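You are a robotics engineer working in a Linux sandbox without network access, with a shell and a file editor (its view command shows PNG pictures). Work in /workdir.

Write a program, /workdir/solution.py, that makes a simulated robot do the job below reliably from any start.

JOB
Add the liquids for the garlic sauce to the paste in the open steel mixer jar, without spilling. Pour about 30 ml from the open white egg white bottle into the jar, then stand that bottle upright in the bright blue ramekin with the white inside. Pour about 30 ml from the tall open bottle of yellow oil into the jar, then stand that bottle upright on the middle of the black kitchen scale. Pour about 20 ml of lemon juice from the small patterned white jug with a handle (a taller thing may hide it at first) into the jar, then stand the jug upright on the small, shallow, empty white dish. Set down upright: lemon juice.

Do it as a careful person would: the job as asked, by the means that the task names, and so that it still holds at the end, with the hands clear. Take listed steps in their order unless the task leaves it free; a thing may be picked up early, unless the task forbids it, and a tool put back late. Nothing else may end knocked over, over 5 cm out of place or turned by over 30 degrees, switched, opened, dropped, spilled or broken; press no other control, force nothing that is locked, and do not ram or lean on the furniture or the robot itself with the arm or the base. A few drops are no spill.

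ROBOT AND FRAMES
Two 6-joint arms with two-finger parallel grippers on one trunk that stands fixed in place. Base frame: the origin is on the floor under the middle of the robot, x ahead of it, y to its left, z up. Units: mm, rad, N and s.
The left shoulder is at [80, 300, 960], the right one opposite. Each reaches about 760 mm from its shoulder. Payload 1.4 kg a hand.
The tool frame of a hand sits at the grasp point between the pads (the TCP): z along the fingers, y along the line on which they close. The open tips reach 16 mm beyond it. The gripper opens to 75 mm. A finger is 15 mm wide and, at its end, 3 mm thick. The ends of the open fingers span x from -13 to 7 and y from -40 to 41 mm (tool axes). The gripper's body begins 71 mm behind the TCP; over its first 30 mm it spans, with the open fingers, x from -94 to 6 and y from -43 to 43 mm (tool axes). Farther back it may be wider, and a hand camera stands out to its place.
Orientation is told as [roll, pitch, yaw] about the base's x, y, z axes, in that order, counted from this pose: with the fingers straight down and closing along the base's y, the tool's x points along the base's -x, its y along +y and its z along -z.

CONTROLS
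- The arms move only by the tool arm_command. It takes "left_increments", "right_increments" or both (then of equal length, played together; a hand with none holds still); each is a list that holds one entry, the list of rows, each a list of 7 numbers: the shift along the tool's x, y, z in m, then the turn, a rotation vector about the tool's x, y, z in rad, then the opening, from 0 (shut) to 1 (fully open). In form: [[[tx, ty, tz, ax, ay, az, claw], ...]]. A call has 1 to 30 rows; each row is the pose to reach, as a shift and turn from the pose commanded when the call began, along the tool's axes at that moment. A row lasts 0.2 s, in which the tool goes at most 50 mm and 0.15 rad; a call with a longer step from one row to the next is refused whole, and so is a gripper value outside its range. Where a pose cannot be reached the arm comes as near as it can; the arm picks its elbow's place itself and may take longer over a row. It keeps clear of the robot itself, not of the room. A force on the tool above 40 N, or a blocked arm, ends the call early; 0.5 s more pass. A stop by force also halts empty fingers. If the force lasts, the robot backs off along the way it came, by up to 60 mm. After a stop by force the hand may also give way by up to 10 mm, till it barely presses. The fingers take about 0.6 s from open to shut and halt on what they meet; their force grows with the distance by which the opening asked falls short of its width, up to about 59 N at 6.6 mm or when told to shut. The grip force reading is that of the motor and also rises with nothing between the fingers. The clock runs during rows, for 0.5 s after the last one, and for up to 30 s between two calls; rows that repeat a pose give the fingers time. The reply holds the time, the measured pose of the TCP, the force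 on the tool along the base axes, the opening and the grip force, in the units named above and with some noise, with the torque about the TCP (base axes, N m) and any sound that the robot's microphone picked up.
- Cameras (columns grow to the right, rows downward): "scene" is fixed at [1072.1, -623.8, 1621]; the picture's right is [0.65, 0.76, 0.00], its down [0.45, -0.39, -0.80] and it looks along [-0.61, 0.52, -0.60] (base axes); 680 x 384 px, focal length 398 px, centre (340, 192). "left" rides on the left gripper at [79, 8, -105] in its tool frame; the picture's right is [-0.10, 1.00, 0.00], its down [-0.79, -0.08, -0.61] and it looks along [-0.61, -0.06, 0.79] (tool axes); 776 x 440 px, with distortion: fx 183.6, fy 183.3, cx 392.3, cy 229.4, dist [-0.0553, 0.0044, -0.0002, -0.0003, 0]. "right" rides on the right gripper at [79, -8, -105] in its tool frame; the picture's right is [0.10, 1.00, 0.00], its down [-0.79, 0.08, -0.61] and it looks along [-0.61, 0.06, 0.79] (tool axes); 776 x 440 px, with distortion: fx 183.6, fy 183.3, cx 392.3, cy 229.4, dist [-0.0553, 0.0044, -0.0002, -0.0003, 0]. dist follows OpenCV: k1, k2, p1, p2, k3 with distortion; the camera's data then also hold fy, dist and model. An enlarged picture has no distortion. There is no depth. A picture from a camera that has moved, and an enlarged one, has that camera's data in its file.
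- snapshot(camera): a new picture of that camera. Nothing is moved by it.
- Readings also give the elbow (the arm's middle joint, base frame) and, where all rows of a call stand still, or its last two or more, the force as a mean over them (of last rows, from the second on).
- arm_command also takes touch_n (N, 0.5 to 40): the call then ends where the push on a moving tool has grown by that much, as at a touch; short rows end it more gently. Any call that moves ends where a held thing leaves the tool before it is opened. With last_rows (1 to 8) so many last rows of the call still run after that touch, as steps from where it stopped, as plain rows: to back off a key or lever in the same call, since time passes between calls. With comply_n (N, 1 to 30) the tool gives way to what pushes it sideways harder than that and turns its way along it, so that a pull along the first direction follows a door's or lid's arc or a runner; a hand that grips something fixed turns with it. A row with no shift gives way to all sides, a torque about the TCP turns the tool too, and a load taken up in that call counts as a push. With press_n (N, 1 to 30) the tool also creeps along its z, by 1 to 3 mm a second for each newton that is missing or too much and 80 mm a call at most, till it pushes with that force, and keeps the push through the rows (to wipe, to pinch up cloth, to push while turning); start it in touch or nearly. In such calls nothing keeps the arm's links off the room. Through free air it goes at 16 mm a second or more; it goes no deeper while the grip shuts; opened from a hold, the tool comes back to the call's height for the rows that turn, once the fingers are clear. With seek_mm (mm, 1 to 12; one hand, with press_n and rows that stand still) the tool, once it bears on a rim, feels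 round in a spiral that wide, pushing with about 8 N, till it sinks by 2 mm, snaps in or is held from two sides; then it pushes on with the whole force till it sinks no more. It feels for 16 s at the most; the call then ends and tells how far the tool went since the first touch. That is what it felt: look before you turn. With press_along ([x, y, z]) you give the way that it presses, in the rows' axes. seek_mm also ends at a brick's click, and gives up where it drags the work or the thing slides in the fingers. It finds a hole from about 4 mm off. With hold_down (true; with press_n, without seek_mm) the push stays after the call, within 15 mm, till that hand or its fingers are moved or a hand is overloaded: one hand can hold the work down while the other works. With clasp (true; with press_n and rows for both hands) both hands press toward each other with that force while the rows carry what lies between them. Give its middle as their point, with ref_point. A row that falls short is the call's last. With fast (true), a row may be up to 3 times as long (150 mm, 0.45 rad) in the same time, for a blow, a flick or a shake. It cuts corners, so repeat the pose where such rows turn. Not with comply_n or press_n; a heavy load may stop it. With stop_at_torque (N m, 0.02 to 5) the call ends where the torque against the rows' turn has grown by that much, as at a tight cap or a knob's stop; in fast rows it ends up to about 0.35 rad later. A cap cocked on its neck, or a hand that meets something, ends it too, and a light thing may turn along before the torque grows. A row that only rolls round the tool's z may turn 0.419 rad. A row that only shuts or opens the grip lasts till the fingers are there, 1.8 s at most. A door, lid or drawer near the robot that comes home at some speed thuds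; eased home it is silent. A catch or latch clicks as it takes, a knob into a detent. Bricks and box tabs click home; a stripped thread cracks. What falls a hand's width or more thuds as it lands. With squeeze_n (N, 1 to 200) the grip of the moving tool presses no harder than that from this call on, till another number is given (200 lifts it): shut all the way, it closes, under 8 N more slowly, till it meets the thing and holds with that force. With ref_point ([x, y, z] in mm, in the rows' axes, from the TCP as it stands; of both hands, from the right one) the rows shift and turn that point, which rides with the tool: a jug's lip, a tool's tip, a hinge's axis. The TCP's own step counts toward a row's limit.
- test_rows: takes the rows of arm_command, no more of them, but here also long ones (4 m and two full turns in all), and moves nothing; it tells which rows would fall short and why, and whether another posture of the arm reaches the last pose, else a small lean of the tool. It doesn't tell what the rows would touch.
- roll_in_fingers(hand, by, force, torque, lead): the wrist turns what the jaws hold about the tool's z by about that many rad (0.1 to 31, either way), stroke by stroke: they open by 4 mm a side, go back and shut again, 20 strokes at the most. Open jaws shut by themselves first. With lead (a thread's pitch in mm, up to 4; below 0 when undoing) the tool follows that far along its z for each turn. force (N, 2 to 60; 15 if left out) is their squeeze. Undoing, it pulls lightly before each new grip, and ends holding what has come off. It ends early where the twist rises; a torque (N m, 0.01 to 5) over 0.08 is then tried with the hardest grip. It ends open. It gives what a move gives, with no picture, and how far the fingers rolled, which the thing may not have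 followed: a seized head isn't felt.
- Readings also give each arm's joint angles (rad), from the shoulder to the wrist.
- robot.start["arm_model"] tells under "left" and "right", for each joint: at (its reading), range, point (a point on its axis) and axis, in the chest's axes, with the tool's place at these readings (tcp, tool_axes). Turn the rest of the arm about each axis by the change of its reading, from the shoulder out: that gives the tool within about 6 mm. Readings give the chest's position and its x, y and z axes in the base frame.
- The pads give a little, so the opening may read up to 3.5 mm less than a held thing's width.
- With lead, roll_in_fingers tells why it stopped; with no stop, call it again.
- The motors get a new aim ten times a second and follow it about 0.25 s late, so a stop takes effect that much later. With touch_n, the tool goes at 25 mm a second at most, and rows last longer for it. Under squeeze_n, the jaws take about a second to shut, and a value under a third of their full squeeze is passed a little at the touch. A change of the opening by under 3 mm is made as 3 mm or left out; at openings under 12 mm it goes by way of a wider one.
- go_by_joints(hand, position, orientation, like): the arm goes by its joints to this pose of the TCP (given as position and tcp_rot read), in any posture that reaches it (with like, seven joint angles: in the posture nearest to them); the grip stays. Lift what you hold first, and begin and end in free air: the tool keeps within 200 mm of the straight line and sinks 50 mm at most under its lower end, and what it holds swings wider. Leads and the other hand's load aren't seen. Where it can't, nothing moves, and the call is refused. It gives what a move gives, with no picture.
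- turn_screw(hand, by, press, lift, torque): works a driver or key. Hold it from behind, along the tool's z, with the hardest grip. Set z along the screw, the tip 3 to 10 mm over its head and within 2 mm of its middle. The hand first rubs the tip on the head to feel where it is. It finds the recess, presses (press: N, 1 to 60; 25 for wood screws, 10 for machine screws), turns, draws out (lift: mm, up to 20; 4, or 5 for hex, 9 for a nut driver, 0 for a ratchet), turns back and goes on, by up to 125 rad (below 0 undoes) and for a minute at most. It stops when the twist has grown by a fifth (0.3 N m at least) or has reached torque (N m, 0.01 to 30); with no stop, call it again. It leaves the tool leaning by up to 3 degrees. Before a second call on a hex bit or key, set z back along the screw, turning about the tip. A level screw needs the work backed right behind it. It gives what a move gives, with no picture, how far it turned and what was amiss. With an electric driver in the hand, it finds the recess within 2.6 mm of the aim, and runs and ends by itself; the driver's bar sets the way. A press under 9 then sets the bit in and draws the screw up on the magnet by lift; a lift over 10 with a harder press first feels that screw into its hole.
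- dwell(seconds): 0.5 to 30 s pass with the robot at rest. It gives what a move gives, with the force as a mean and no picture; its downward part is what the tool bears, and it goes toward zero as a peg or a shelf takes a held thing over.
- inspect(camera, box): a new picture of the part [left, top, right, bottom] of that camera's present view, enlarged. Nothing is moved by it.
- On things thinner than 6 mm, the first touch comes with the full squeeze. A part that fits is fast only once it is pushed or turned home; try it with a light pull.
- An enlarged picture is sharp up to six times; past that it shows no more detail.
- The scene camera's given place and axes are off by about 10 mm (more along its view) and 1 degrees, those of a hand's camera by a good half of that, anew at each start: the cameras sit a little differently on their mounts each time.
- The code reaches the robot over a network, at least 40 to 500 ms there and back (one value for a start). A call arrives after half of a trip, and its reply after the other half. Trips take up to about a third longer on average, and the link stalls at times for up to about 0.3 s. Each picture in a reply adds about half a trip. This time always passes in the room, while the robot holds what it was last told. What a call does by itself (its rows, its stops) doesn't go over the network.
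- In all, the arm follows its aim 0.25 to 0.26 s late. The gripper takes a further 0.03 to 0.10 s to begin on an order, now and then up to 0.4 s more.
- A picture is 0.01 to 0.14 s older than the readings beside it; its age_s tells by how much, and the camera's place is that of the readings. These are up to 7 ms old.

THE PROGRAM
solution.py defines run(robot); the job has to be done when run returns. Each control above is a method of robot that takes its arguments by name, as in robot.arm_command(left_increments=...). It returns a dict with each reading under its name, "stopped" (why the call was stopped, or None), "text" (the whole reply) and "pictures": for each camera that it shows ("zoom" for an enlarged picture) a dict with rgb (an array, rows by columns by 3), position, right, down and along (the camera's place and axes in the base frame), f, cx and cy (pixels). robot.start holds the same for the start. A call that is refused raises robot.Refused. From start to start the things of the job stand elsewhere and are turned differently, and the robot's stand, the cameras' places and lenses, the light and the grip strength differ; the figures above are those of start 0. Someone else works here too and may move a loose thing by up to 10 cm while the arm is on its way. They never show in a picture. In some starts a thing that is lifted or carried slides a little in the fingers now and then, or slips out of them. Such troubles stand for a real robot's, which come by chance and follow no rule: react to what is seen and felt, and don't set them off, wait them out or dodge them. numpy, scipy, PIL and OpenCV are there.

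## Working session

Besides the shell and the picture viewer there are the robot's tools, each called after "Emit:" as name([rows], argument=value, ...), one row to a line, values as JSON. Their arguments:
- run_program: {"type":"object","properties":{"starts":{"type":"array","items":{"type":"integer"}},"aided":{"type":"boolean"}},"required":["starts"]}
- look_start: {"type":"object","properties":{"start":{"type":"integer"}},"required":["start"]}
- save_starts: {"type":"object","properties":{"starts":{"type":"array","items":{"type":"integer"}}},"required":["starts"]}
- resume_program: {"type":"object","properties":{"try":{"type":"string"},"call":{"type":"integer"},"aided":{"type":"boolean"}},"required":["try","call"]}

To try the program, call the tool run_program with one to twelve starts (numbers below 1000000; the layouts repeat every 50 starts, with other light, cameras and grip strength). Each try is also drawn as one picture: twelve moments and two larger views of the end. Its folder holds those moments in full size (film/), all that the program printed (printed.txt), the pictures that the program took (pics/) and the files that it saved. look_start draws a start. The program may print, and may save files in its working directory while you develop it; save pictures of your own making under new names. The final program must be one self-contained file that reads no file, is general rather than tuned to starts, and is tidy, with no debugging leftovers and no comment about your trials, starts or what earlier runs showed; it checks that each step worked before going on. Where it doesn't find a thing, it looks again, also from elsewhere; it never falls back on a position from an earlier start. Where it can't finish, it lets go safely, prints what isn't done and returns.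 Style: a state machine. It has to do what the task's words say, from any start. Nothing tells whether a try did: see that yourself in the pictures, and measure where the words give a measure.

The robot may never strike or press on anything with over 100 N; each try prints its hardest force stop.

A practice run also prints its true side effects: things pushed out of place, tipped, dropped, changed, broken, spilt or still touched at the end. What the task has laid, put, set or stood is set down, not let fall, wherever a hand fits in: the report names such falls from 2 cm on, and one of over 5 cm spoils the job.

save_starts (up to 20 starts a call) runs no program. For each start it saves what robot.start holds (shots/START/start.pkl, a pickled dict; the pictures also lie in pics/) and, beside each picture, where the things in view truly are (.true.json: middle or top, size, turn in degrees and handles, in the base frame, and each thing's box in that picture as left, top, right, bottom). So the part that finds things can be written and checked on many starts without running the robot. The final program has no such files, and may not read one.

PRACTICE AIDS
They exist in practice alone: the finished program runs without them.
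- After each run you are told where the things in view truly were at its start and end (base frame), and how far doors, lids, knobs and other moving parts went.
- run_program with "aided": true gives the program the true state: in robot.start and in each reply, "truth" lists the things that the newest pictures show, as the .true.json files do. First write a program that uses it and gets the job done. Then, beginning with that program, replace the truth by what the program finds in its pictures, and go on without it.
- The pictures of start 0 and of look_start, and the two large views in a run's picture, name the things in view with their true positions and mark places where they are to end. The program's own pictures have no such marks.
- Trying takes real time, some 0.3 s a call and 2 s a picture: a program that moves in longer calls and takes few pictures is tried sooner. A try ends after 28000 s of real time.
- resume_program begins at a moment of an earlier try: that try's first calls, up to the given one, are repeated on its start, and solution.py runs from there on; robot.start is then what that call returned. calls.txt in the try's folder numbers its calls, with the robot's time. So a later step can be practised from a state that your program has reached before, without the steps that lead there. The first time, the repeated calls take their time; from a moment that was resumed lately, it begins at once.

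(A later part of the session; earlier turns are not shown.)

```bash
cd /workdir; cat src/10_geometry.py src/20_shapes.py src/25_robot_shape.py src/50_rig.py
```

```text
import itertools
import math
from dataclasses import dataclass

import cv2
import numpy as np
from scipy.optimize import least_squares
from scipy.spatial import cKDTree
from scipy.spatial.transform import Rotation

# ---------------------------------------------------------------- geometry (mm, rad)

X, Y, Z = np.eye(3)
DEG = math.pi / 180
COUNTER = 900.0


def unit(v):
    return v / np.maximum(np.linalg.norm(v, axis=-1, keepdims=True), 1e-9)


def rot(axis, angle):
    """Rotation matrices about one axis, for any array of angles."""
    cross = np.cross(np.eye(3), axis)
    angle = np.asarray(angle, float)[..., None, None]
    return np.eye(3) + np.sin(angle) * cross + (1 - np.cos(angle)) * (cross @ cross)


def turn(vector):
    return Rotation.from_rotvec(vector).as_matrix()


def turn_of(matrix):
    return Rotation.from_matrix(matrix).as_rotvec()


def pose(R=np.eye(3), p=(0, 0, 0)):
    R, p = np.asarray(R, float), np.asarray(p, float)
    T = np.zeros(np.broadcast_shapes(R.shape[:-2], p.shape[:-1]) + (4, 4))
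    T[..., :3, :3], T[..., :3, 3], T[..., 3, 3] = R, p, 1
    return T


def shift(*p):
    return pose(p=p if len(p) == 3 else p[0])


def inv(T):
    back = np.swapaxes(T[..., :3, :3], -1, -2)
    return pose(back, -(back @ T[..., :3, 3:])[..., 0])


def apply(T, points):
    points = np.asarray(points, float)
    return points @ np.swapaxes(T[..., :3, :3], -1, -2) + (T[..., None, :3, 3] if points.ndim > 1 else T[..., :3, 3])


def nudged(T, delta):
    """T shifted by delta[:3] and turned about its origin by delta[3:], both in base axes."""
    return pose(turn(delta[..., 3:]) @ T[..., :3, :3], T[..., :3, 3] + delta[..., :3])


def difference(A, B):
    """The delta that nudges B onto A."""
    return np.concatenate([A[..., :3, 3] - B[..., :3, 3], turn_of(A[..., :3, :3] @ np.swapaxes(B[..., :3, :3], -1, -2))], -1)


def between(A, B, count=12):
    return nudged(A, np.linspace(0, 1, count)[:, None] * difference(B, A))


def polar(radius, angle, z=0.0):
    return np.stack(np.broadcast_arrays(radius * np.cos(angle), radius * np.sin(angle), z), -1)


def azimuth(v):
    return np.arctan2(v[..., 1], v[..., 0])


def wrap(angle):
    return (angle + math.pi) % (2 * math.pi) - math.pi


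def lean(T):
    """The angle between a frame's z and the vertical."""
    return math.acos(np.clip(T[2, 2], -1, 1))


def heading(bearing, dip, roll=0.0):
    """Tool axes with the fingers pointing along a bearing, dipped below level, and the camera underneath."""
    return rot(Z, bearing) @ rot(Y, math.pi / 2 + np.asarray(dip)) @ rot(Z, roll)


def along(line, step):
    """Evenly spaced points on a polyline, and its direction at each."""
    line = np.asarray(line, float)
    run = np.r_[0, np.cumsum(np.linalg.norm(np.diff(line, axis=0), axis=1))]
    count = max(1, round(run[-1] / step))
    at = (np.arange(count) + 0.5) * run[-1] / count
    points = np.stack([np.interp(at, run, column) for column in line.T], -1)
    return points, unit(np.diff(line, axis=0))[np.searchsorted(run, at) - 1]


# ---------------------------------------------------------------- arm kinematics

SIDE = {'left': 1.0, 'right': -1.0}
UPPER_ARM, FOREARM, FOREARM_BEND, WRIST = 264.0, 252.2, 0.2402, 74.0
WRIST_TO_TCP = np.array([44.0, 0.0, 166.4])
JOINT_RANGE = np.array([[-2.583, 3.019], [-1.536, 2.059], [0.035, 3.054],
                        [-1.536, 1.536], [0.035, 3.107], [-2.059, 2.059]])


def arm_base(hand):
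    return np.array([60.0, 300.0 * SIDE[hand], 960.0])


def chain(hand, q):
    """Tool poses and the places of shoulder, elbow, forearm end and wrist for arrays of joint angles."""
    q, side = np.asarray(q, float), SIDE[hand]
    bearing = -side * q[..., 0]
    pitch = q[..., 1] + q[..., 2] + q[..., 3]
    links = [arm_base(hand) + polar(20.0, bearing)]
    for length, angle in (UPPER_ARM, q[..., 1]), (FOREARM, q[..., 1] + q[..., 2] - FOREARM_BEND), (WRIST, pitch):
        links.append(links[-1] + length * polar(np.sin(angle), bearing, np.cos(angle)))
    R = rot(Z, bearing) @ rot(Y, pitch) @ rot(X, side * (math.pi / 2 - q[..., 4])) @ rot(Z, -side * q[..., 5])
    return pose(R, links[-1] + R @ WRIST_TO_TCP), np.stack(links, -2)


def forward(hand, q):
    return chain(hand, q)[0]


def room_in_range(q):
    return np.minimum(q - JOINT_RANGE[:, 0], JOINT_RANGE[:, 1] - q).min(-1)


def inverse(hand, T):
    """Joint angles for arrays of tool poses, and the angle left to the nearest limit (below 0: out of reach)."""
    side, R = SIDE[hand], T[..., :3, :3]
    wrist = T[..., :3, 3] - R @ WRIST_TO_TCP - arm_base(hand)
    bearing = azimuth(wrist)
    M = rot(Z, -bearing) @ R
    pitch = (np.arctan2(M[..., 0, 2], M[..., 2, 2]) + 0.8) % (2 * math.pi) - 0.8
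    out = np.hypot(wrist[..., 0], wrist[..., 1]) - 20 - WRIST * np.sin(pitch)
    up = wrist[..., 2] - WRIST * np.cos(pitch)
    stretch = (out ** 2 + up ** 2 - UPPER_ARM ** 2 - FOREARM ** 2) / (2 * UPPER_ARM * FOREARM)
    bend = np.arccos(np.clip(stretch, -1, 1))
    shoulder = np.arctan2(out, up) - np.arctan2(FOREARM * np.sin(bend), UPPER_ARM + FOREARM * np.cos(bend))
    elbow = bend + FOREARM_BEND
    q = np.stack([-side * bearing, shoulder, elbow, pitch - shoulder - elbow,
                  math.pi / 2 + side * np.arcsin(np.clip(M[..., 1, 2], -1, 1)),
                  -side * np.arctan2(M[..., 1, 0], M[..., 1, 1])], -1)
    return q, np.minimum(room_in_range(q), bend - 0.25 - np.maximum(stretch - 1, 0))


# ---------------------------------------------------------------- shapes of the things

# A cue is the change of (lightness, redness, yellowness) across an edge, or on a line against both its sides.
ANY, DARKER, LIGHTER, WHITER = (0, 0, 0), (-1, 0, 0), (1, 0, 0), (0.3, 0.3, 0.9)
BLUER, TEAL, YELLOW, BROWN = (-0.3, -0.3, -0.9), (-0.5, -1.0, -0.5), (0, 0.5, 1.0), (-0.7, 0.7, 0.4)


def circle(radius, z, step=9.0):
    return polar(radius, np.linspace(0, 2 * math.pi, max(8, round(2 * math.pi * radius / step)), endpoint=False), z)


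def block(*spans, step=14.0):
    """Points on the faces of a box."""
    grid = np.stack(np.meshgrid(*[np.linspace(a, b, 2 + int((b - a) / step)) for a, b in spans]), -1).reshape(-1, 3)
    return grid[np.any((grid == grid.min(0)) | (grid == grid.max(0)), axis=1)]


class Shape:
    """The outline of a thing in its own frame, z up from the middle of its foot.

    wall:    (radius, z) from foot to top, for a round thing
    outline: (lowest z, highest z, cue) of the stretches of the wall that show as a silhouette
    rings:   (radius, z, cue, width); width 0 is an edge, its cue holding on the side of the thing's middle
    wires:   (polyline, cue, width) fixed in the thing; an edge's cue holds on its left, seen from above
    tubes:   (polyline, radius, cue), such as a handle
    paint:   (colour, radius, z) of surfaces that face a camera
    body:    points on the surface, for a thing that is not round
    """

    def __init__(self, wall, outline=(), rings=(), wires=(), tubes=(), paint=(), body=None):
        self.wall = np.array(wall, float)
        self.outline, self.rings, self.wires, self.tubes, self.paint = outline, rings, wires, tubes, paint
        self.radius, self.height = self.wall.max(0)
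        self.round, self.turnable = body is None, len(wires) + len(tubes) > 0
        if self.round:
            body = np.vstack([circle(r, z) for r, z in [self.wall[0], *along(self.wall, 9)[0], self.wall[-1]]])
        self.span = np.abs(body[:, :2]).max()
        self.parts = [body] + [(along(line, 7)[0][:, None] + radius * np.r_[np.eye(3), -np.eye(3)]).reshape(-1, 3)
                               for line, radius, _ in tubes]

    def radius_at(self, z):
        return np.interp(z, self.wall[:, 1], self.wall[:, 0])

    def hides(self, points, eye, margin=-0.8):
        """Whether the lines from these points to the eye pass through the body."""
        ray = unit(eye - points)
        level = np.maximum(np.hypot(ray[:, 0], ray[:, 1]), 0.2)
        nearest = -(points[:, :2] * ray[:, :2]).sum(1) / level ** 2
        run = nearest[:, None] + np.linspace(-1, 1, 13) * self.radius / level[:, None]
        run = np.clip(run, 2.0, np.linalg.norm(eye - points, axis=1)[:, None])
        x, y, z = np.moveaxis(points[:, None] + run[..., None] * ray[:, None], -1, 0)
        return ((z > -margin) & (z < self.height + margin) & (np.hypot(x, y) < self.radius_at(z) + margin)).any(1)

    def round_edges(self, eye, step):
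        bearing = azimuth(eye)
        wall, slope = along(self.wall, step)
        for low, high, cue in self.outline:
            keep = (wall[:, 1] > low) & (wall[:, 1] < high) & (slope[:, 1] > 0.3)
            (r, z), (dr, dz) = wall[keep].T, slope[keep].T
            cosine = (r + dr / dz * (eye[2] - z)) / max(math.hypot(*eye[:2]), 1.0)
            r, z, dr, dz, cosine = (a[np.abs(cosine) < 0.95] for a in (r, z, dr, dz, cosine))
            for angle in bearing + np.arccos(cosine), bearing - np.arccos(cosine):
                yield polar(r, angle, z), polar(dr, angle, dz), polar(-dz, angle, dr), cue, 0
        for r, z, cue, width in self.rings:
            angle = bearing + np.linspace(0, 2 * math.pi, max(12, round(2 * math.pi * r / step)), endpoint=False)
            points = polar(r, angle, z)
            inward = polar(-0.2, angle, 1.0 if z < self.height / 2 else -1.0) if z < self.height - 4 else polar(-1.0, angle)
            yield points, polar(1.0, angle + math.pi / 2), inward, cue, width

    def turned_edges(self, eye, step):
        for line, cue, width in self.wires:
            points, direction = along(line, step)
            yield points, direction, np.cross(Z, direction), cue, width
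        for line, radius, cue in self.tubes:
            points, direction = along(line, step)
            aside = unit(np.cross(direction, eye - points))
            for sign in 1, -1:
                yield points + sign * radius * aside, direction, -sign * aside, cue, 0

    def edges(self, eye, step, round_part=True, turned_part=True):
        """Rows of [point, direction, inward direction, cue, width] for the edges that an eye there sees."""
        parts = [*(self.round_edges(eye, step) if round_part else ()),
                 *(self.turned_edges(eye, step) if turned_part else ())]
        rows = np.vstack([np.c_[p, d, i, np.tile([*cue, width], (len(p), 1))] for p, d, i, cue, width in parts])
        return rows[~self.hides(rows[:, :3], eye)]


def rounded_rectangle(half_x, half_y, corner, z):
    angle = np.linspace(0, math.pi / 2, 5)
    arcs = [polar(corner, angle + k * math.pi / 2, z) + [sx * (half_x - corner), sy * (half_y - corner), 0]
            for k, (sx, sy) in enumerate([(1, 1), (-1, 1), (-1, -1), (1, -1)])]
    return np.vstack(arcs + [arcs[0][:1]])


def upright_curve(points):
    return [(x, 0, z) for x, z in points]


def spout(radius):
    angle = np.linspace(-0.5, 0.5, 9)
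    return polar(radius + 7.0 * np.exp(-(angle / 0.36) ** 2), angle, 79.5)


# The jug's spout points along its x, the jar's handle too; the scale's display lies toward its -x.
SHAPES = {
    'egg': Shape(
        [(25.5, 0), (28.2, 5), (28.2, 93), (26.5, 99), (15, 119), (15, 138)], [(4, 118, ANY), (124, 138, ANY)],
        [(26, 0.5, ANY, 0), (28.2, 21.4, TEAL, 2), (28.2, 78, TEAL, 2), (16.8, 121.5, TEAL, 3), (14.7, 138, ANY, 0)],
        paint=[('white', 28, 10), ('white', 28, 87), ('white', 21, 109), ('white', 15, 131)]),
    'oil': Shape(
        [(28, 0), (30.8, 6), (30.8, 138), (13.5, 192), (13.5, 218)], [(4, 190, ANY)],
        [(28.5, 0.5, ANY, 0), (31, 44.6, BROWN, 2.5), (31, 110, BROWN, 2.5), (15.2, 201, YELLOW, 3)],
        paint=[('yellow', 30.8, 20), ('yellow', 30.8, 33)]),
    'jug': Shape(
        [(22, 0), (23, 3), (28.7, 22), (29.8, 29), (28.8, 38), (24.9, 55), (23.7, 64), (24.4, 80)], [(2, 70, ANY)],
        [(22.2, 0.5, ANY, 0), (23.5, 79.5, LIGHTER, 2.5)], [(spout(23.5), LIGHTER, 2.5)],
        [(upright_curve([(-28, 66.5), (-38, 69.5), (-50, 65), (-57.5, 54), (-56, 44), (-48, 33), (-38, 23), (-32, 21)]), 4.1, ANY)],
        [('white', 27, 16), ('white', 28, 40), ('white', 23.5, 64)]),
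    'jar': Shape(
        [(52.8, 0), (52.8, 18), (55.3, 19), (55.3, 42), (57.5, 45), (59.7, 60), (70, 165), (80, 168), (80, 171)],
        [(1, 41, DARKER), (46, 160, ANY)],
        [(53, 0, DARKER, 0), (56, 42.6, LIGHTER, 0), (80, 169, ANY, 0), (71.5, 171, ANY, 0)],
        tubes=[(upright_curve([(100, 60), (103, 158)]), 9.0, DARKER), (upright_curve([(78, 156), (96, 156)]), 8.0, DARKER)],
        paint=[('black', 53.5, 10), ('black', 56, 30)]),
    'ramekin': Shape(
        [(42.2, 0), (43.5, 38), (45, 40), (45, 44), (42.7, 46)], [(1, 44, BLUER)],
        [(42, 0, BLUER, 0), (42.7, 46, WHITER, 0)],
        paint=[('blue', 42.5, 10), ('blue', 43.5, 34)]),
    'dish': Shape(
        [(30, 0), (32, 3), (42, 10), (46.5, 20), (47.3, 25), (46, 26)], [(8, 25, ANY)],
        [(47.3, 25, ANY, 0), (42.3, 10.3, ANY, 0)],
        paint=[('white', 0, 10), ('white', 18, 12), ('white', -25, 12)]),
    'scale': Shape(
        [(1, 0), (1, 17)],
        wires=[(rounded_rectangle(110, 85, 18, 17), DARKER, 0),
               (rounded_rectangle(12.7, 30.5, 1, 18) - 85.3 * X, LIGHTER, 0)],
        paint=[('black', r, 18) for r in (-60, -30, 0, 40, 70)], body=block((-110, 110), (-85, 85), (17, 19))),
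}


# ---------------------------------------------------------------- shape of the robot

FULL_OPENING = 75.0
# Along a finger: tool z, how far its back reaches in x, and its thickness.
FINGER = np.array([(16, -8, 3), (4, -19, 4.8), (-8, -30, 7.2), (-20, -42, 11.8), (-33, -55, 17), (-46, -85, 22), (-58, -94, 24)], float)


def hand_parts(hand, opening, step=18):
    """Points on the convex parts of a hand, in its tool frame: two fingers, palm, motor and camera."""
    sections = FINGER if step > 12 else np.vstack([FINGER, along(FINGER, step)[0]])
    fingers = [np.array([(x, side * (opening / 2 + y), z) for z, back, thick in sections for y in (0, thick)
                         for x in np.linspace(7, back, 2 + int((7 - back) / step))]) for side in (1, -1)]
    palm = block((-95, 7), (-43, 43), (-87, -62), step=step)
    motor = polar(30.0, np.arange(10)[:, None] * math.pi / 5, np.linspace(-90, -190, 5)).reshape(-1, 3) - 44 * X
    camera = np.vstack([block((74, 103), (-11, 11), (-135, -106)), [(x, 0, -122) for x in range(-10, 75, 14)]])
    return [*fingers, palm, motor, camera + 9 * SIDE[hand] * Y]


def finger_outline(opening):
    """The edges of both fingers that their own camera sees against the room."""
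    wires = []
    for side in 1, -1:
        inner = [(back, side * (opening / 2 + 0.03 * (16 - z)), z) for z, back, _ in FINGER[3::-1]]
        outer = [(7, side * (opening / 2 + thick), z) for z, _, thick in FINGER[:6]]
        wires.append((np.array(inner + [(7, side * opening / 2, 16)] + outer) - [0.5, 0, 4.5], ANY, 0))
    return Shape([(0, 0), (0, 1)], wires=wires)


def link_parts(links):
    """Points round the upper arm, the forearm and the wrist."""
    ball = unit(block((-1, 1), (-1, 1), (-1, 1), step=2))
    return [(np.linspace(a, b, count)[:, None] + radius * ball).reshape(-1, 3)
            for a, b, radius, count in zip(links, links[1:], (45, 40, 36), (9, 9, 3))]


# ---------------------------------------------------------------- moving the arms and taking pictures

ROW_TIME = 0.2
JOINT_FRICTION = np.array([0.24, 0.28, 0.4, 0.42, 0.39, 0.3]) * DEG
JOINT_STIFFNESS = np.array([45, 45, 110, 10, 10, 11]) * 1000.0
COMMAND_RANGE = JOINT_RANGE + [0.012, -0.012] + np.outer(np.arange(6) == 2, [FOREARM_BEND + 0.05, 0])
BRISK, STEADY, SLOW, CREEP = (200.0, 0.62), (140.0, 0.5), (50.0, 0.25), (50.0, 0.1)


class Failed(Exception):
    """A step did not work."""


def densely(poses):
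    """A path through these poses in small steps."""
    legs = [between(A, B, 2 + int(np.abs(difference(B, A) * [1, 1, 1, 200, 200, 200]).max() / 15))
            for A, B in zip(poses, poses[1:])]
    return np.concatenate([legs[0][:1]] + [leg[1:] for leg in legs])


def timed(path, pace):
    """The poses along a path, one for each row, easing in and out."""
    steps = difference(path[1:], path[:-1])
    durations = np.maximum(*(np.linalg.norm(part, axis=1) / speed for part, speed in zip(np.hsplit(steps, 2), pace))) + 1e-6
    ends = np.cumsum(durations)
    count = math.ceil(ends[-1] / ROW_TIME)
    count += min(count - 1, 2)
    rates = np.minimum(np.minimum(np.arange(1, count + 1), np.arange(count, 0, -1)), 3)
    times = np.cumsum(rates) / rates.sum() * ends[-1]
    k = np.minimum(np.searchsorted(ends, times), len(steps) - 1)
    return nudged(path[k], steps[k] * (1 + (times - ends[k]) / durations[k])[:, None])


class Arm:
    """One arm: its readings, what it holds, and what its soft joints need on top of a wanted posture."""

    def __init__(self, hand, calibration, readings):
        self.hand, self.calibration = hand, calibration
        self.read(readings)
        self.command, self.opening = forward(hand, self.q), FULL_OPENING
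        self.last_way, self.bias = np.zeros(6), np.zeros(6)
        self.held, self.in_hand, self.weight = None, np.eye(4), 0.0

    def read(self, readings):
        self.q, self.width = joint_angles(readings, self.hand), readings[self.hand + '_gripper_width']

    @property
    def tool(self):
        return self.calibration.tool(self.hand, self.q)

    def joints(self, T):
        return self.calibration.joints(self.hand, T)

    def parts(self):
        return self.calibration.arm_parts(self.hand, self.q, self.width)

    def sag(self, q):
        """How far each joint gives under one newton at the middle of the held thing."""
        middle = apply(self.in_hand, [0, 0, 0.38 * self.held.shape.height]) if self.held else np.zeros(3)
        height = apply(forward(self.hand, q[..., None, :] + 1e-3 * np.r_[np.zeros((1, 6)), np.eye(6)]), middle)[..., 2]
        return (height[..., 1:] - height[..., :1]) / 1e-3 / JOINT_STIFFNESS

    def commands(self, poses, weight):
        """The poses to command so that the tool goes through the given ones, its load changing to weight at the start."""
        q = self.joints(densely([self.tool, *poses]))[0]
        ways = [self.last_way]
        for step in np.diff(q, axis=0):
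            ways.append(np.clip(ways[-1] + step / (0.1 * DEG), -1, 1))
        self.last_way, self.weight = ways[-1], weight
        wanted = np.clip(q + JOINT_FRICTION * ways + weight * self.sag(q) + self.bias, *COMMAND_RANGE.T)
        return np.concatenate([self.command[None], forward(self.hand, wanted)])

    def swing_to(self, q):
        """The poses on the way to a posture if each joint turns evenly."""
        return list(self.calibration.tool(self.hand, np.linspace(self.q, q, 12)[1:]))

    def learn(self):
        """Put down what the joints lack of their command to the load first, and the rest to a bias."""
        lack = inverse(self.hand, self.command)[0] - self.q - JOINT_FRICTION * self.last_way
        sag = self.sag(self.q)
        if self.weight > 0:
            self.weight = max(0.1, lack @ sag / (sag @ sag))
        self.bias = lack - self.weight * sag


class Rig:
    """The robot: moves, grips and pictures."""

    def __init__(self, robot):
        self.robot, self.time = robot, robot.start['t']
        self.began = self.pause = 0.0
        self.world = World(robot.start)
        self.arms = {hand: Arm(hand, self.world.calibration, robot.start) for hand in SIDE}

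    def other(self, arm):
        return next(other for other in self.arms.values() if other is not arm)

    def play(self, rows):
        """Command a list of poses for each of one or both arms."""
        length = max(map(len, rows.values()))
        for first in range(0, length, 30):
            call = {}
            for arm, poses in rows.items():
                poses = poses[np.minimum(np.arange(first, min(first + 30, length)), len(poses) - 1)]
                steps = inv(arm.command) @ poses
                claw = np.full(len(poses), arm.opening / FULL_OPENING)
                call[arm.hand + '_increments'] = [np.c_[steps[:, :3, 3] / 1000, turn_of(steps[:, :3, :3]), claw].tolist()]
                arm.command = poses[-1]
            before, duration = self.time, ROW_TIME * len(poses) + 0.5
            self.take(self.robot.arm_command(**call), rows)
            self.began, self.pause = self.time - duration, self.time - duration - before

    def take(self, reply, moved):
        self.time = reply['t']
        for arm in self.arms.values():
            arm.read(reply)
            if arm.held:
                arm.held.pose = arm.tool @ arm.in_hand
        short = [arm for arm in self.arms.values() if arm.hand + ' hand out of reach' in reply['text']]
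        for arm in short:
            arm.command = forward(arm.hand, arm.q + arm.weight * arm.sag(arm.q))
        if reply['stopped']:
            for arm in moved:
                arm.command = forward(arm.hand, arm.q)
            raise Failed(reply['stopped'])

    def move(self, arm, poses, pace=STEADY, weight=None):
        self.move_all({arm: poses}, pace, weight)

    def move_all(self, paths, pace=BRISK, weight=None):
        self.play({arm: timed(arm.commands(poses, arm.weight if weight is None else weight), pace) for arm, poses in paths.items()})
        for arm in paths:
            arm.learn()

    def nudge(self, arm, start, goal, pace):
        """Move on by the step between two poses, leaving the allowances for load and friction as they are."""
        q = inverse(arm.hand, arm.command)[0] + arm.joints(goal)[0] - arm.joints(start)[0]
        self.play({arm: timed(np.array([arm.command, forward(arm.hand, np.clip(q, *COMMAND_RANGE.T))]), pace)})

    def settle(self, arm, T, within=2.0):
        for _ in range(3):
            if np.linalg.norm(difference(arm.tool, T) * [1, 1, 1, 120, 120, 120]) < within:
                break
            self.move(arm, [T], SLOW)

    def grip(self, arm, opening):
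        arm.opening = opening
        self.play({arm: np.array([arm.command] * 4)})

    def view(self, picture, camera):
        view = View(picture, camera, {hand: (arm.q, arm.width) for hand, arm in self.arms.items()})
        view.pose = self.world.calibration.camera(view)
        return view

    def picture(self, camera):
        return self.view(self.robot.snapshot(camera=camera)['pictures'][camera], camera)

    def enlarged(self, wide, pixels):
        """A new, enlarged picture of the part of a wide view that has these pixels."""
        low = np.clip(pixels.min(0), 0, wide.size - 20)
        high = np.clip(pixels.max(0), low + 19, wide.size - 1)
        reply = self.robot.inspect(camera=wide.camera, box=[*map(float, low), *map(float, high)])
        return self.view(reply['pictures']['zoom'], wide.camera)
```

```bash
cd /workdir; cat src/30_vision.py src/35_search.py src/40_world.py
```

```text
# ---------------------------------------------------------------- pictures

def remap(image, uv):
    flat = uv.reshape(len(uv), -1, 2).astype(np.float32)
    values = cv2.remap(image, flat, None, cv2.INTER_LINEAR, borderMode=cv2.BORDER_REPLICATE)
    return values.reshape(uv.shape[:-1] + image.shape[2:])


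def blurred(image, sigma):
    return cv2.GaussianBlur(image, (0, 0), sigma)


class View:
    """A picture with the pose of its camera, as told and as corrected, and each arm's joint angles and opening."""

    def __init__(self, picture, camera, postures):
        self.camera, self.postures, self.rgb = camera, postures, np.asarray(picture['rgb'])
        self.level, self.fingers, self.age = None, None, picture.get('age_s', 0.0)
        self.focal = np.array([picture['f'], picture.get('fy') or picture['f']], float)
        self.centre = np.array([picture['cx'], picture['cy']], float)
        self.dist = picture.get('dist')
        axes = np.array([picture['right'], picture['down'], picture['along']]).T
        self.pose = self.told = pose(turn(turn_of(axes)), picture['position'])
        self.size = np.array(self.rgb.shape[1::-1])
        red, green, blue = np.moveaxis(np.log(self.rgb.astype(np.float32) + 24), -1, 0)
        self.tones = np.dstack([(red + green + blue) / 3, red - green, (red + green) / 2 - blue])
        self.kept = {}
        self.screen([])

    @property
    def eye(self):
        return self.pose[:3, 3]

    def distortion(self, x, y):
        k1, k2, p1, p2, k3 = self.dist
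        r2 = x * x + y * y
        gain = r2 * (k1 + r2 * (k2 + r2 * k3))
        return np.stack([x * gain + 2 * p1 * x * y + p2 * (r2 + 2 * x * x),
                         y * gain + 2 * p2 * x * y + p1 * (r2 + 2 * y * y)], -1)

    def pixels_of_local(self, local):
        xy = np.clip(local[..., :2] / np.maximum(local[..., 2:], 1.0), -6, 6)
        if self.dist is not None:
            xy = xy + self.distortion(xy[..., 0], xy[..., 1])
        return self.centre + self.focal * xy

    def pixels(self, points):
        return self.pixels_of_local((points - self.eye) @ self.pose[:3, :3])

    def rays(self, uv):
        """Unit rays through pixels, in the camera's axes."""
        xy = seen = (uv - self.centre) / self.focal
        for _ in range(0 if self.dist is None else 20):
            xy = seen - self.distortion(xy[..., 0], xy[..., 1])
        return unit(np.concatenate([xy, np.ones_like(xy[..., :1])], -1))

    def pixels_per_mm(self, point):
        across = np.linalg.svd((point - self.eye)[None])[2][1:]
        return max(0.1, np.linalg.norm(self.pixels(point + across) - self.pixels(point), axis=1).mean())

    def screen(self, bodies):
        """Note how far the view is free, given the convex bodies that stand in it."""
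        self.depth = np.full(self.rgb.shape[:2], np.inf, np.float32)
        bodies = [(points - self.eye) @ self.pose[:3, :3] for points in bodies]
        for distance, local in sorted(((np.linalg.norm(b.mean(0)), b) for b in bodies), key=lambda pair: -pair[0]):
            ahead = local[local[:, 2] > 0.3 * np.linalg.norm(local, axis=1)]
            if len(ahead) > 2:
                cv2.fillConvexPoly(self.depth, cv2.convexHull(self.pixels_of_local(ahead).astype(np.int32)), float(distance))

    def cell_of(self, uv):
        column, row = np.moveaxis(np.clip(uv + 0.5, 0, self.size - 1).astype(int), -1, 0)
        return row, column

    def shows(self, points, uv=None):
        uv = self.pixels(points) if uv is None else uv
        inside = ((uv > 2) & (uv < self.size - 3)).all(-1)
        return inside & (self.depth[self.cell_of(uv)] > np.linalg.norm(points - self.eye, axis=-1))

    def sample(self, uv, sigma):
        """The tones at these pixels, smoothed."""
        flat, margin = uv.reshape(-1, 2), 3 * sigma + 2
        low = np.clip(flat.min(0) - margin, 0, self.size - 2).astype(int)
        high = np.clip(flat.max(0) + margin, low + 2, self.size).astype(int)
        return remap(blurred(self.tones[low[1]:high[1], low[0]:high[0]], sigma), uv - low)

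    def edge_map(self, tolerance, stride):
        """How clearly an edge of each of eight directions passes each pixel, over what clutter would give, in percent."""
        soft = blurred(self.tones, max(0.7, tolerance / 3)) * np.float32([1, 1.3, 1.3])
        gx, gy = (cv2.Sobel(soft, -1, dx, 1 - dx, scale=0.125) for dx in (1, 0))
        xx, yy, xy = (np.einsum('ijk,ijk->ij', a, b) for a, b in ((gx, gx), (gy, gy), (gx, gy)))
        size, angle = np.sqrt(np.hypot(xx - yy, 2 * xy)), np.arctan2(2 * xy, xx - yy) / 2
        grid = np.dstack(np.meshgrid(*(np.arange(n, dtype=np.float32) for n in self.size)))
        step = np.dstack([np.cos(angle), np.sin(angle)])
        crest = (size >= remap(size, grid + step)) & (size > remap(size, grid - step))
        strength = crest * size ** 2 / (size ** 2 + np.float32(0.014) ** 2)
        layers = []
        for k in range(8):
            layer = strength * np.exp(5 * (np.cos(2 * angle - np.float32(k * math.pi / 4)) - 1))
            near = np.minimum(blurred(layer, tolerance) * (2.5 * tolerance), 1)
            layers.append((near - 0.7 * cv2.blur(near, (int(9 * tolerance),) * 2))[::stride, ::stride])
        return (100 * np.dstack(layers) - 8).astype(np.int8)

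    def edge_support(self, points, normals, tolerance):
        grade = int(np.clip(round(math.log(tolerance / 1.3, 1.7)), 0, 3))
        stride = max(grade, 1)
        if grade not in self.kept:
            self.kept[grade] = self.edge_map(1.3 * 1.7 ** grade, stride)
        uv, layer = self.pixels(points), np.round(azimuth(normals) * 8 / math.pi).astype(int) % 8
        row, column = self.cell_of(uv + (stride - 1) / 2)
        return self.kept[grade][row // stride, column // stride, layer] * self.shows(points, uv) / 100

    def normals(self, points, directions, inwards):
        """The pixels of edge points and the unit normals there, pointing to the cue's side."""
        uv = self.pixels(points)
        tangent = self.pixels(points + 0.5 * directions) - uv
        normal = unit(np.stack([-tangent[..., 1], tangent[..., 0]], -1))
        flip = ((self.pixels(points + 0.5 * inwards) - uv) * normal).sum(-1, keepdims=True) < 0
        return uv, np.where(flip, -normal, normal)


def level_with_room(view, reach):
    """The camera's true axes, as the room's straight lines tell them, and their information matrix."""
    grey = (np.sqrt(cv2.cvtColor(view.rgb, cv2.COLOR_RGB2GRAY) / 255.0) * 255).astype(np.uint8)
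    found = cv2.createLineSegmentDetector(cv2.LSD_REFINE_STD, 0.8, 0.6, 1.0).detect(grey)[0]
    lines = np.zeros((0, 2, 2)) if found is None else found.reshape(-1, 2, 2).astype(float)
    lines = lines[(np.linalg.norm(lines[:, 0] - lines[:, 1], axis=1) > 12) & np.isinf(view.depth[view.cell_of(lines.mean(1))])]
    length = np.linalg.norm(lines[:, 0] - lines[:, 1], axis=1)
    ends = view.rays(lines) @ view.pose[:3, :3].T
    planes = unit(np.cross(ends[:, 0], ends[:, 1]))
    noise = (0.004 + 0.35 / length)[:, None] * np.sqrt(np.maximum(1 - unit(ends.sum(1)) ** 2, 0.02))
    steps = np.arange(-reach, reach + 1e-6, 1.1 * DEG)
    trials = turn(np.stack(np.meshgrid(steps, steps, steps), -1).reshape(-1, 3)).astype(np.float32)
    misfit = (planes.astype(np.float32) @ trials.transpose(0, 2, 1)) ** 2 / (noise ** 2 + 0.008 ** 2).astype(np.float32)
    R = trials[np.argmax(np.exp(-0.5 * misfit.min(2)) @ length)].astype(float)
    for k in range(12):
        turned, spread = planes @ R.T, np.hypot(noise, 0.008 * 0.6 ** k)
        axis = np.abs(turned / spread).argmin(1)
        spread = spread[np.arange(len(axis)), axis]
        error = turned[np.arange(len(axis)), axis] / spread
        slope = np.cross(turned, np.eye(3)[axis]) / spread[:, None]
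        weighted = slope.T * np.exp(-0.5 * (error / 1.5) ** 2)
        information = weighted @ slope + np.eye(3) / 0.1 ** 2
        R = turn(-np.linalg.solve(information, weighted @ error)) @ R
    return turn(turn_of(R)) @ view.pose[:3, :3], information


# ---------------------------------------------------------------- fitting shapes to pictures

WINDOW = 9


def edge_peaks(view, uv, normals, cues, widths, spacing):
    """Strength and place (in steps of spacing) of the edges met along each normal."""
    margin = 4
    steps = np.arange(-WINDOW - margin - 1, WINDOW + margin + 2)
    tangents = normals[:, ::-1] * [1, -1]
    grid = (uv[:, None, None] + spacing * (steps[:, None, None] * normals[:, None, None]
                                           + np.array([-1.5, 0, 1.5])[:, None] * tangents[:, None, None]))
    samples = view.sample(grid, max(0.6, 0.5 * spacing))
    profile, middle = samples.mean(2), np.arange(margin, len(steps) - margin)
    change = profile[:, middle + 1] - profile[:, middle - 1]
    edge = np.where(cues.any(1)[:, None], (change * cues[:, None]).sum(2), np.linalg.norm(change, axis=2))
    gap = np.clip(np.round(widths / spacing + 1), 2, margin).astype(int)[:, None]
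    tone, rows = (profile * cues[:, None]).sum(2), np.arange(len(uv))[:, None]
    before, after = tone[:, middle] - tone[rows, middle - gap], tone[:, middle] - tone[rows, middle + gap]
    line = np.where(np.minimum(before, after) > -0.3 * np.maximum(before, after), (before + after) / 2, 0)
    response = np.maximum(np.where(widths[:, None] > 0, line, edge), 0)
    lengthwise = np.linalg.norm(samples[:, middle, 2] - samples[:, middle, 0], axis=2)
    strength = response ** 2 / (response ** 2 + 1.5 * lengthwise ** 2 + 0.03 ** 2)
    strength *= 0.7 + 0.3 * response / np.maximum(response.max(1, keepdims=True), 1e-6)
    low, mid, high = response[:, :-2], response[:, 1:-1], response[:, 2:]
    place = np.arange(-WINDOW, WINDOW + 1) + np.clip((high - low) / np.maximum(4 * mid - 2 * low - 2 * high, 1e-6), -0.5, 0.5)
    return strength[:, 1:-1] * ((mid >= low) & (mid > high)), place


def weight_of(information, slack):
    """The matrix that scales an error to standard deviations, allowing for some slack besides."""
    slack = np.asarray(slack, float)
    size, axes = np.linalg.eigh(information * np.outer(slack, slack))
    size = np.maximum(size, 0)
    return np.sqrt(size / (1 + size))[:, None] * axes.T / slack


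class Match:
    """A shape fitted to one view: its pose, how well its edges agree, the share in sight, and its information."""

    def __init__(self, view, found, score=0.0, seen=0.0, information=np.zeros((6, 6))):
        self.view, self.score, self.seen = view, score, seen
        self.local = inv(view.pose) @ found
        self.weight = weight_of(information, [1.5, 1.5, 1.5, 0.5 * DEG, 0.5 * DEG, 2 * DEG])

    @property
    def pose(self):
        return self.view.pose @ self.local


def best_shift(strength, slopes, prior):
    """The step, over a grid of the three best told directions, that lays most edges on peaks."""
    whiten = np.linalg.cholesky(np.linalg.inv(prior))
    _, size, axes = np.linalg.svd(slopes @ whiten, full_matrices=False)
    size = size[:3] / math.sqrt(len(slopes))
    counts = np.minimum(np.round(2.5 * size / 0.7), [9, 9, 4])
    grid = np.stack(np.meshgrid(*[np.arange(-n, n + 1) * 0.7 / s for n, s in zip(counts, size)]), -1).reshape(-1, 3)
    trials = grid @ axes[:3] @ whiten.T
    wide = np.pad(strength, ((0, 0), (2, 2)))
    wide = np.maximum(wide, 0.75 * np.maximum(np.roll(wide, 1, 1), np.roll(wide, -1, 1)))
    index = np.clip(np.round(trials @ slopes.T).astype(int) + WINDOW + 2, 0, wide.shape[1] - 1)
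    return trials[np.argmax(wide[np.arange(len(slopes)), index].mean(1) - 0.008 * (grid ** 2).sum(1))]


def fit(view, shape, start, spread, reach=10.0, turned_part=True):
    """Fit a shape's edges to a view. spread: how far each of the six freedoms may be off; reach: mm to search."""
    prior = np.diag(1 / np.maximum(spread, 1e-4) ** 2)
    scale = view.pixels_per_mm(apply(start, [0, 0, shape.height / 2]))
    finest = max(1.0, 0.55 * scale)
    T = start
    for level, spacing in enumerate(np.geomspace(max(finest, reach * scale / (WINDOW - 2)), finest, 3)):
        rows = shape.edges(apply(inv(T), view.eye), max(2.5, 3.0 / scale), turned_part=turned_part)
        points = apply(T, rows[:, :3])
        uv, normals = view.normals(points, rows[:, 3:6] @ T[:3, :3].T, rows[:, 6:9] @ T[:3, :3].T)
        keep = view.shows(points, uv)
        if keep.sum() < 12:
            return Match(view, start)
        rows, points, uv, normals = rows[keep], points[keep], uv[keep], normals[keep]
        strength, place = edge_peaks(view, uv, normals, rows[:, 9:12], rows[:, 12] * scale, spacing)
        slopes = np.stack([((view.pixels(points + 0.1 * axis) - uv) * normals).sum(1) for axis in (X, Y, Z)], 1) * 10 / spacing
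        slopes = np.c_[slopes, np.cross(points - T[:3, 3], slopes)]
        step = best_shift(strength, slopes, prior) if level == 0 else np.zeros(6)
        noise = max(2.0, math.sqrt(len(rows) / 25))
        for sigma in 1.8, 1.4, 1.1, 0.9, 0.9:
            error = place - (slopes @ step)[:, None]
            weights = strength * np.exp(-0.5 * (error / sigma) ** 2)
            pick = np.arange(len(rows)), weights.argmax(1)
            weighted = slopes.T * weights[pick] / (0.4 * noise) ** 2
            information = weighted @ slopes
            step = step + np.linalg.solve(information + prior, weighted @ error[pick] - prior @ (difference(T, start) + step))
        T = nudged(T, step)
    return Match(view, T, weights[pick].mean(), keep.mean(), information)


# ---------------------------------------------------------------- searching the counter

# Tones against the counter's own: their mean, their spread, and how much finding them speaks for a thing.
COLOURS = {'white': ((-0.2, 0, 0), (0.45, 0.07, 0.12), 0.0), 'black': ((-1.25, 0.02, 0), (0.45, 0.08, 0.13), 0.7),
           'yellow': ((-0.5, 0.09, 0.42), (0.4, 0.09, 0.2), 0.7), 'blue': ((-0.95, -0.17, -0.42), (0.4, 0.13, 0.17), 0.7)}
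CELL = 6.0
WORKTOP = np.stack(np.meshgrid(np.arange(270, 840, CELL), np.arange(-560, 560, CELL), [COUNTER], indexing='ij'), -1)[:, :, 0]
# How far a shape may be moved to fit a view: shifts in mm, turns in rad.
ROUGHLY = np.array([9, 9, 6, 0.4 * DEG, 0.4 * DEG, 0])
CLOSELY = np.array([4, 4, 2.5, 0.3 * DEG, 0.3 * DEG, 0])
NEARBY = np.array([6, 6, 2.5, 0.4 * DEG, 0.4 * DEG, 0])
IN_FINGERS = np.array([5, 5, 5, 3 * DEG, 3 * DEG, 0])
TURNING = np.array([0, 0, 0, 0, 0, 5 * DEG])


def counter_tone(view):
    if 'counter' not in view.kept:
        points = WORKTOP[::3, ::3].reshape(-1, 3)
        tones = view.sample(view.pixels(points), 1.0)[view.shows(points)]
        view.kept['counter'] = np.median(tones[tones[:, 0] >= np.median(tones[:, 0])], 0) if len(tones) else np.array([5.4, 0, 0])
    return view.kept['counter']


def colour_support(view, shape, places):
    """Whether a view has the thing's colours where it would show them, standing at each of these places."""
    total = np.zeros(len(places))
    for colour, radius, z in shape.paint:
        points = places + polar(radius, azimuth(view.eye - places), z)
        uv, (mean, spread, worth) = view.pixels(points), COLOURS[colour]
        misfit = ((view.sample(uv, 1.4) - counter_tone(view) - mean) / spread) ** 2
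        total += np.minimum(2 * np.exp(-0.25 * misfit.sum(1)) - 1.2, worth) * view.shows(points, uv)
    return total / len(shape.paint)


def prospect(view, shape, places, yaw):
    """How well a view's edges agree with the thing standing at each of these places."""
    score, R = np.zeros(len(places)), rot(Z, yaw)
    tiles = np.floor(places[:, :2] / 130) @ [100, 1]
    in_sight = view.shows(places + Z * shape.height / 4) | view.shows(places + Z * shape.height)
    for tile in np.unique(tiles[in_sight]):
        inside = (tiles == tile) & in_sight
        middle = places[inside].mean(0)
        rows = shape.edges((view.eye - middle) @ R, (shape.span + shape.height / 3) / 6, turned_part=not shape.round)
        points = rows[:, :3] @ R.T
        normals = view.normals(middle + points, rows[:, 3:6] @ R.T, rows[:, 6:9] @ R.T)[1]
        tolerance = (3.0 if shape.round else 5.0) * view.pixels_per_mm(middle)
        score[inside] = view.edge_support(places[inside, None] + points, normals, tolerance).sum(1) / max(len(rows), 1)
    return score


def turn_support(view, shape, T, angles):
    """How well a view agrees with the thing's handle, spout or display at each of these turns."""
    blocks = []
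    for k, turned in enumerate(T @ pose(rot(Z, angles))):
        rows = shape.edges(apply(inv(turned), view.eye), 4.0, round_part=False)
        vectors = (rows[:, :9].reshape(-1, 3, 3) @ turned[:3, :3].T).reshape(-1, 9)
        blocks.append(np.c_[vectors, rows[:, 9:], np.full(len(rows), k)])
    rows = np.vstack(blocks)
    rows[:, :3] += T[:3, 3]
    rows = rows[view.shows(rows[:, :3])]
    if not len(rows):
        return np.zeros(len(angles))
    scale = view.pixels_per_mm(T[:3, 3])
    uv, normals = view.normals(rows[:, :3], rows[:, 3:6], rows[:, 6:9])
    strength, place = edge_peaks(view, uv, normals, rows[:, 9:12], rows[:, 12] * scale, max(1.0, 1.3 * scale))
    support = (strength * np.exp(-0.5 * (place / 1.3) ** 2)).max(1)
    return np.bincount(rows[:, 13].astype(int), support - 0.3, len(angles))


def likely_poses(views, shape, allowed, blur, count):
    """The best poses for a thing, each as a list with the pose within blur cells that each view likes best."""
    window = np.ones((2 * blur + 1,) * 2, np.uint8)
    colours = np.full((len(views),) + allowed.shape, -1, np.float32)
    colours[:, allowed] = [0.25 * colour_support(view, shape, WORKTOP[allowed]) for view in views]
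    yaws = np.arange(1 if shape.round else 18) * 10 * DEG
    if not shape.round:
        allowed = allowed & (colours.sum(0) >= np.sort(colours.sum(0), None)[-1500])
    maps = np.repeat(colours[None], len(yaws), 0)
    maps[:, :, allowed] += [[prospect(view, shape, WORKTOP[allowed], yaw) for view in views] for yaw in yaws]
    total = np.array([sum(cv2.dilate(layer, window) + 0.3 * layer for layer in layers) for layers in maps])
    total[:, ~allowed] = -np.inf
    for _ in range(count):
        k, i, j = np.unravel_index(np.argmax(total), total.shape)
        near = np.s_[max(i - blur, 0):i + blur + 1, max(j - blur, 0):j + blur + 1]
        cells = WORKTOP[near].reshape(-1, 3)
        cost = 0.004 * np.linalg.norm(cells - WORKTOP[i, j], axis=1)
        yield [pose(rot(Z, yaws[k]), cells[np.argmax(layer[near].ravel() - cost)]) for layer in maps[k]]
        total[:, np.linalg.norm(WORKTOP - WORKTOP[i, j], axis=2) < shape.span] = -np.inf


# ---------------------------------------------------------------- calibration and what stands where

# An arm's errors: six joint offsets, a shift, and its camera's shift and turn on the mount.
ARM_SPREAD = np.r_[np.array([0.7, 0.5, 1.0, 2.5, 2.2, 3.5]) * DEG, [15] * 3, [5] * 3, [0.7 * DEG] * 3]
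SCENE_SPREAD = np.r_[[12] * 3, [1.2 * DEG] * 3]
# Scores of a fit that may be, and that surely is, the thing.
LIKELY, SURE = 0.33, 0.42


def joint_angles(readings, hand):
    return np.delete(readings[hand + '_joint angles'], 2)


class Calibration:
    """What the readings miss: the errors of each arm and of the scene camera."""

    def __init__(self, start):
        self.errors = {'left': np.zeros(15), 'right': np.zeros(15), 'scene': np.zeros(6)}
        self.home = {hand: joint_angles(start, hand) for hand in SIDE}
        self.mount = {hand: inv(forward(hand, self.home[hand])) @ View(start['pictures'][hand], hand, {}).told for hand in SIDE}

    def chain(self, hand, q):
        T, links = chain(hand, q + self.errors[hand][:6])
        return shift(self.errors[hand][6:9]) @ T, links + self.errors[hand][6:9]

    def tool(self, hand, q):
        return self.chain(hand, q)[0]

    def joints(self, hand, T):
        """The readings at which the tool truly is at T, and the angle that they leave to the nearest limit."""
        q, spare = inverse(hand, shift(-self.errors[hand][6:9]) @ T)
        q = q - self.errors[hand][:6]
        return q, np.minimum(spare, np.minimum(inverse(hand, forward(hand, q))[1], room_in_range(q)))

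    def camera_in_hand(self, hand):
        return nudged(self.mount[hand], self.errors[hand][9:])

    def camera(self, view):
        if view.camera == 'scene':
            return nudged(view.told, self.errors['scene'])
        return self.tool(view.camera, view.postures[view.camera][0]) @ self.camera_in_hand(view.camera)

    def arm_parts(self, hand, q, opening):
        T, links = self.chain(hand, q)
        return [apply(T, part) for part in hand_parts(hand, opening)] + link_parts(links)

    def robot_parts(self, view):
        parts = [part for hand, posture in view.postures.items() for part in self.arm_parts(hand, *posture)]
        return [part for part in parts if np.linalg.norm(part - view.eye, axis=1).min() > 25]

    def take_bearings(self, view):
        """Measure how a wide view lies to the room's lines, and where it has its own fingers."""
        view.pose = self.camera(view)
        if view.camera != 'scene':
            q, opening = view.postures[view.camera]
            match = fit(view, finger_outline(opening), self.tool(view.camera, q), np.r_[6, 6, 6, [DEG] * 3], 14)
            view.fingers = match.local[:3, 3] if match.score > 0.55 else None
        view.screen(self.robot_parts(view))
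        axes, information = level_with_room(view, (4 if view.camera == 'scene' else 11) * DEG)
        view.level = axes, weight_of(information, [0.2 * DEG] * 3)

    def adjust(self, views, things):
        """Solve for all errors and the things' places at once."""
        def misfit(x):
            self.errors = dict(left=x[:15], right=x[15:30], scene=x[30:36])
            for view in views:
                view.pose = self.camera(view)
            rows = [x[:36] / np.r_[ARM_SPREAD, ARM_SPREAD, SCENE_SPREAD]]
            rows += [(self.tool(hand, q) - forward(hand, q))[:3, 3] / 5 for hand, q in self.home.items()]
            measured = [view.level[1] @ turn_of(view.pose[:3, :3] @ view.level[0].T) for view in views if view.level]
            measured += [(inv(self.camera_in_hand(view.camera))[:3, 3] - view.fingers) / 0.8
                         for view in views if view.fingers is not None]
            for thing, place in zip(things, x[36:].reshape(-1, 3)):
                measured += list(thing.misfit(place))
            return np.concatenate(rows + [damped(row) for row in measured])

        start = np.concatenate([*self.errors.values(), *(thing.place for thing in things)])
        scale = np.r_[ARM_SPREAD, ARM_SPREAD, SCENE_SPREAD, [10, 10, 0.1] * len(things)]
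        x = least_squares(misfit, start, x_scale=scale, ftol=1e-3, max_nfev=20).x
        misfit(x)
        for thing, place in zip(things, x[36:].reshape(-1, 3)):
            thing.pose = standing(place)


def damped(error):
    """An error in standard deviations, scaled so that a gross one weighs little."""
    size = (error ** 2).sum(-1, keepdims=True) / 16 + 1e-9
    return error * np.sqrt(np.log1p(size) / size)


def standing(place):
    return pose(rot(Z, place[2]), [place[0], place[1], COUNTER])


class Thing:
    def __init__(self, name):
        self.name, self.shape = name, SHAPES[name]
        self.pose, self.matches = None, []

    @property
    def place(self):
        return np.r_[self.pose[:2, 3], azimuth(self.pose[:3, 0])]

    def parts(self):
        return [apply(self.pose, part) for part in self.shape.parts]

    def misfit(self, place):
        errors = difference(np.array([match.pose for match in self.matches]), standing(place))
        return np.einsum('nij,nj->ni', [match.weight for match in self.matches], errors)

    def settle(self, matches):
        """Stand the thing where these matches have it."""
        self.matches = matches
        self.pose = max(matches, key=lambda match: match.score * match.seen).pose
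        self.pose = standing(least_squares(lambda place: damped(self.misfit(place)).ravel(), self.place, x_scale=[10, 10, 0.1]).x)


def evidence(shape, matches):
    return sum((match.score - 0.28) * match.seen + 0.2 * min(colour_support(match.view, shape, match.pose[None, :3, 3])[0], 0)
               for match in matches)


class World:
    """The things found so far, and the means to find them."""

    def __init__(self, start):
        self.calibration = Calibration(start)
        self.things = {name: Thing(name) for name in SHAPES}

    def others(self, *but):
        return [thing for thing in self.things.values() if thing.pose is not None and thing not in but]

    def screen(self, views, thing):
        parts = [part for other in self.others(thing) for part in other.parts()]
        for view in views:
            view.screen(parts + self.calibration.robot_parts(view))

    def candidates(self, thing, views, allowed, blur):
        spread = (ROUGHLY if blur > 1 else CLOSELY) + (0 if thing.shape.round else TURNING)
        for starts in likely_poses(views, thing.shape, allowed, blur, 5):
            matches = [fit(view, thing.shape, start, spread, turned_part=not thing.shape.round) for view, start in zip(views, starts)]
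            yield [match for match in matches if match.seen > 0.25]

    def find(self, thing, views, blur=1, near=None, least=0.55):
        """Search the counter, or the part of it near a place, for a thing."""
        self.screen(views, thing)
        allowed = np.ones(WORKTOP.shape[:2], bool) if near is None else np.linalg.norm(WORKTOP - near, axis=2) < 135
        for other in self.others(thing):
            if other.pose[2, 3] < COUNTER + 25:
                allowed &= np.linalg.norm(WORKTOP[..., :2] - other.pose[:2, 3], axis=2) > 0.7 * (other.shape.span + thing.shape.span)
        matches = max(self.candidates(thing, views, allowed, blur), key=lambda matches: evidence(thing.shape, matches))
        self.note('find', thing.name, evidence(thing.shape, matches), [match.score for match in matches])
        if evidence(thing.shape, matches) < least or max(match.score for match in matches) < SURE:
            return False
        thing.settle([match for match in matches if match.score > LIKELY])
        return True

    def note(self, *words):  # dev
        pass  # dev

    def spot(self, thing, view, spread=NEARBY, reach=10):
        """Fit a thing in one view, close to where it is thought to be."""
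        self.screen([view], thing)
        return fit(view, thing.shape, thing.pose, spread + thing.shape.turnable * TURNING, reach)

    def stays(self, thing, views):
        """Whether a thing is where it was, as far as these views tell. If they show it nearby, it is put there."""
        matches = [match for match in (self.spot(thing, view) for view in views) if match.seen > 0.25]
        self.note('stays', thing.name, evidence(thing.shape, matches), [match.score for match in matches], [match.seen for match in matches])
        if sum((match.score - SURE) * match.seen for match in matches) >= 0:
            return True
        before = thing.pose[:3, 3]
        if not self.find(thing, views, near=before, least=max(0.22, evidence(thing.shape, matches) + 0.1)):
            return max(match.score for match in matches) > LIKELY
        self.refine(thing, views)
        return np.linalg.norm(thing.pose[:2, 3] - before[:2]) < 10

    def refine(self, thing, views):
        """Fit a found thing anew, with its turn."""
        self.screen(views, thing)
        start, shape = thing.pose, thing.shape
        if shape.turnable:
            angles = np.arange(0, 360, 6 if shape.round else 180) * DEG
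            centres = {match.view: match.pose[:3, 3] for match in thing.matches}
            support = sum(turn_support(view, shape, pose(start[:3, :3], centres.get(view, start[:3, 3])), angles) for view in views)
            start = start @ pose(rot(Z, angles[np.argmax(support)]))
        matches = [fit(view, shape, start, CLOSELY + shape.turnable * TURNING, 7) for view in views]
        matches = [match for match in matches if match.seen > 0.25 and match.score > LIKELY]
        if matches:
            thing.settle(matches)
```

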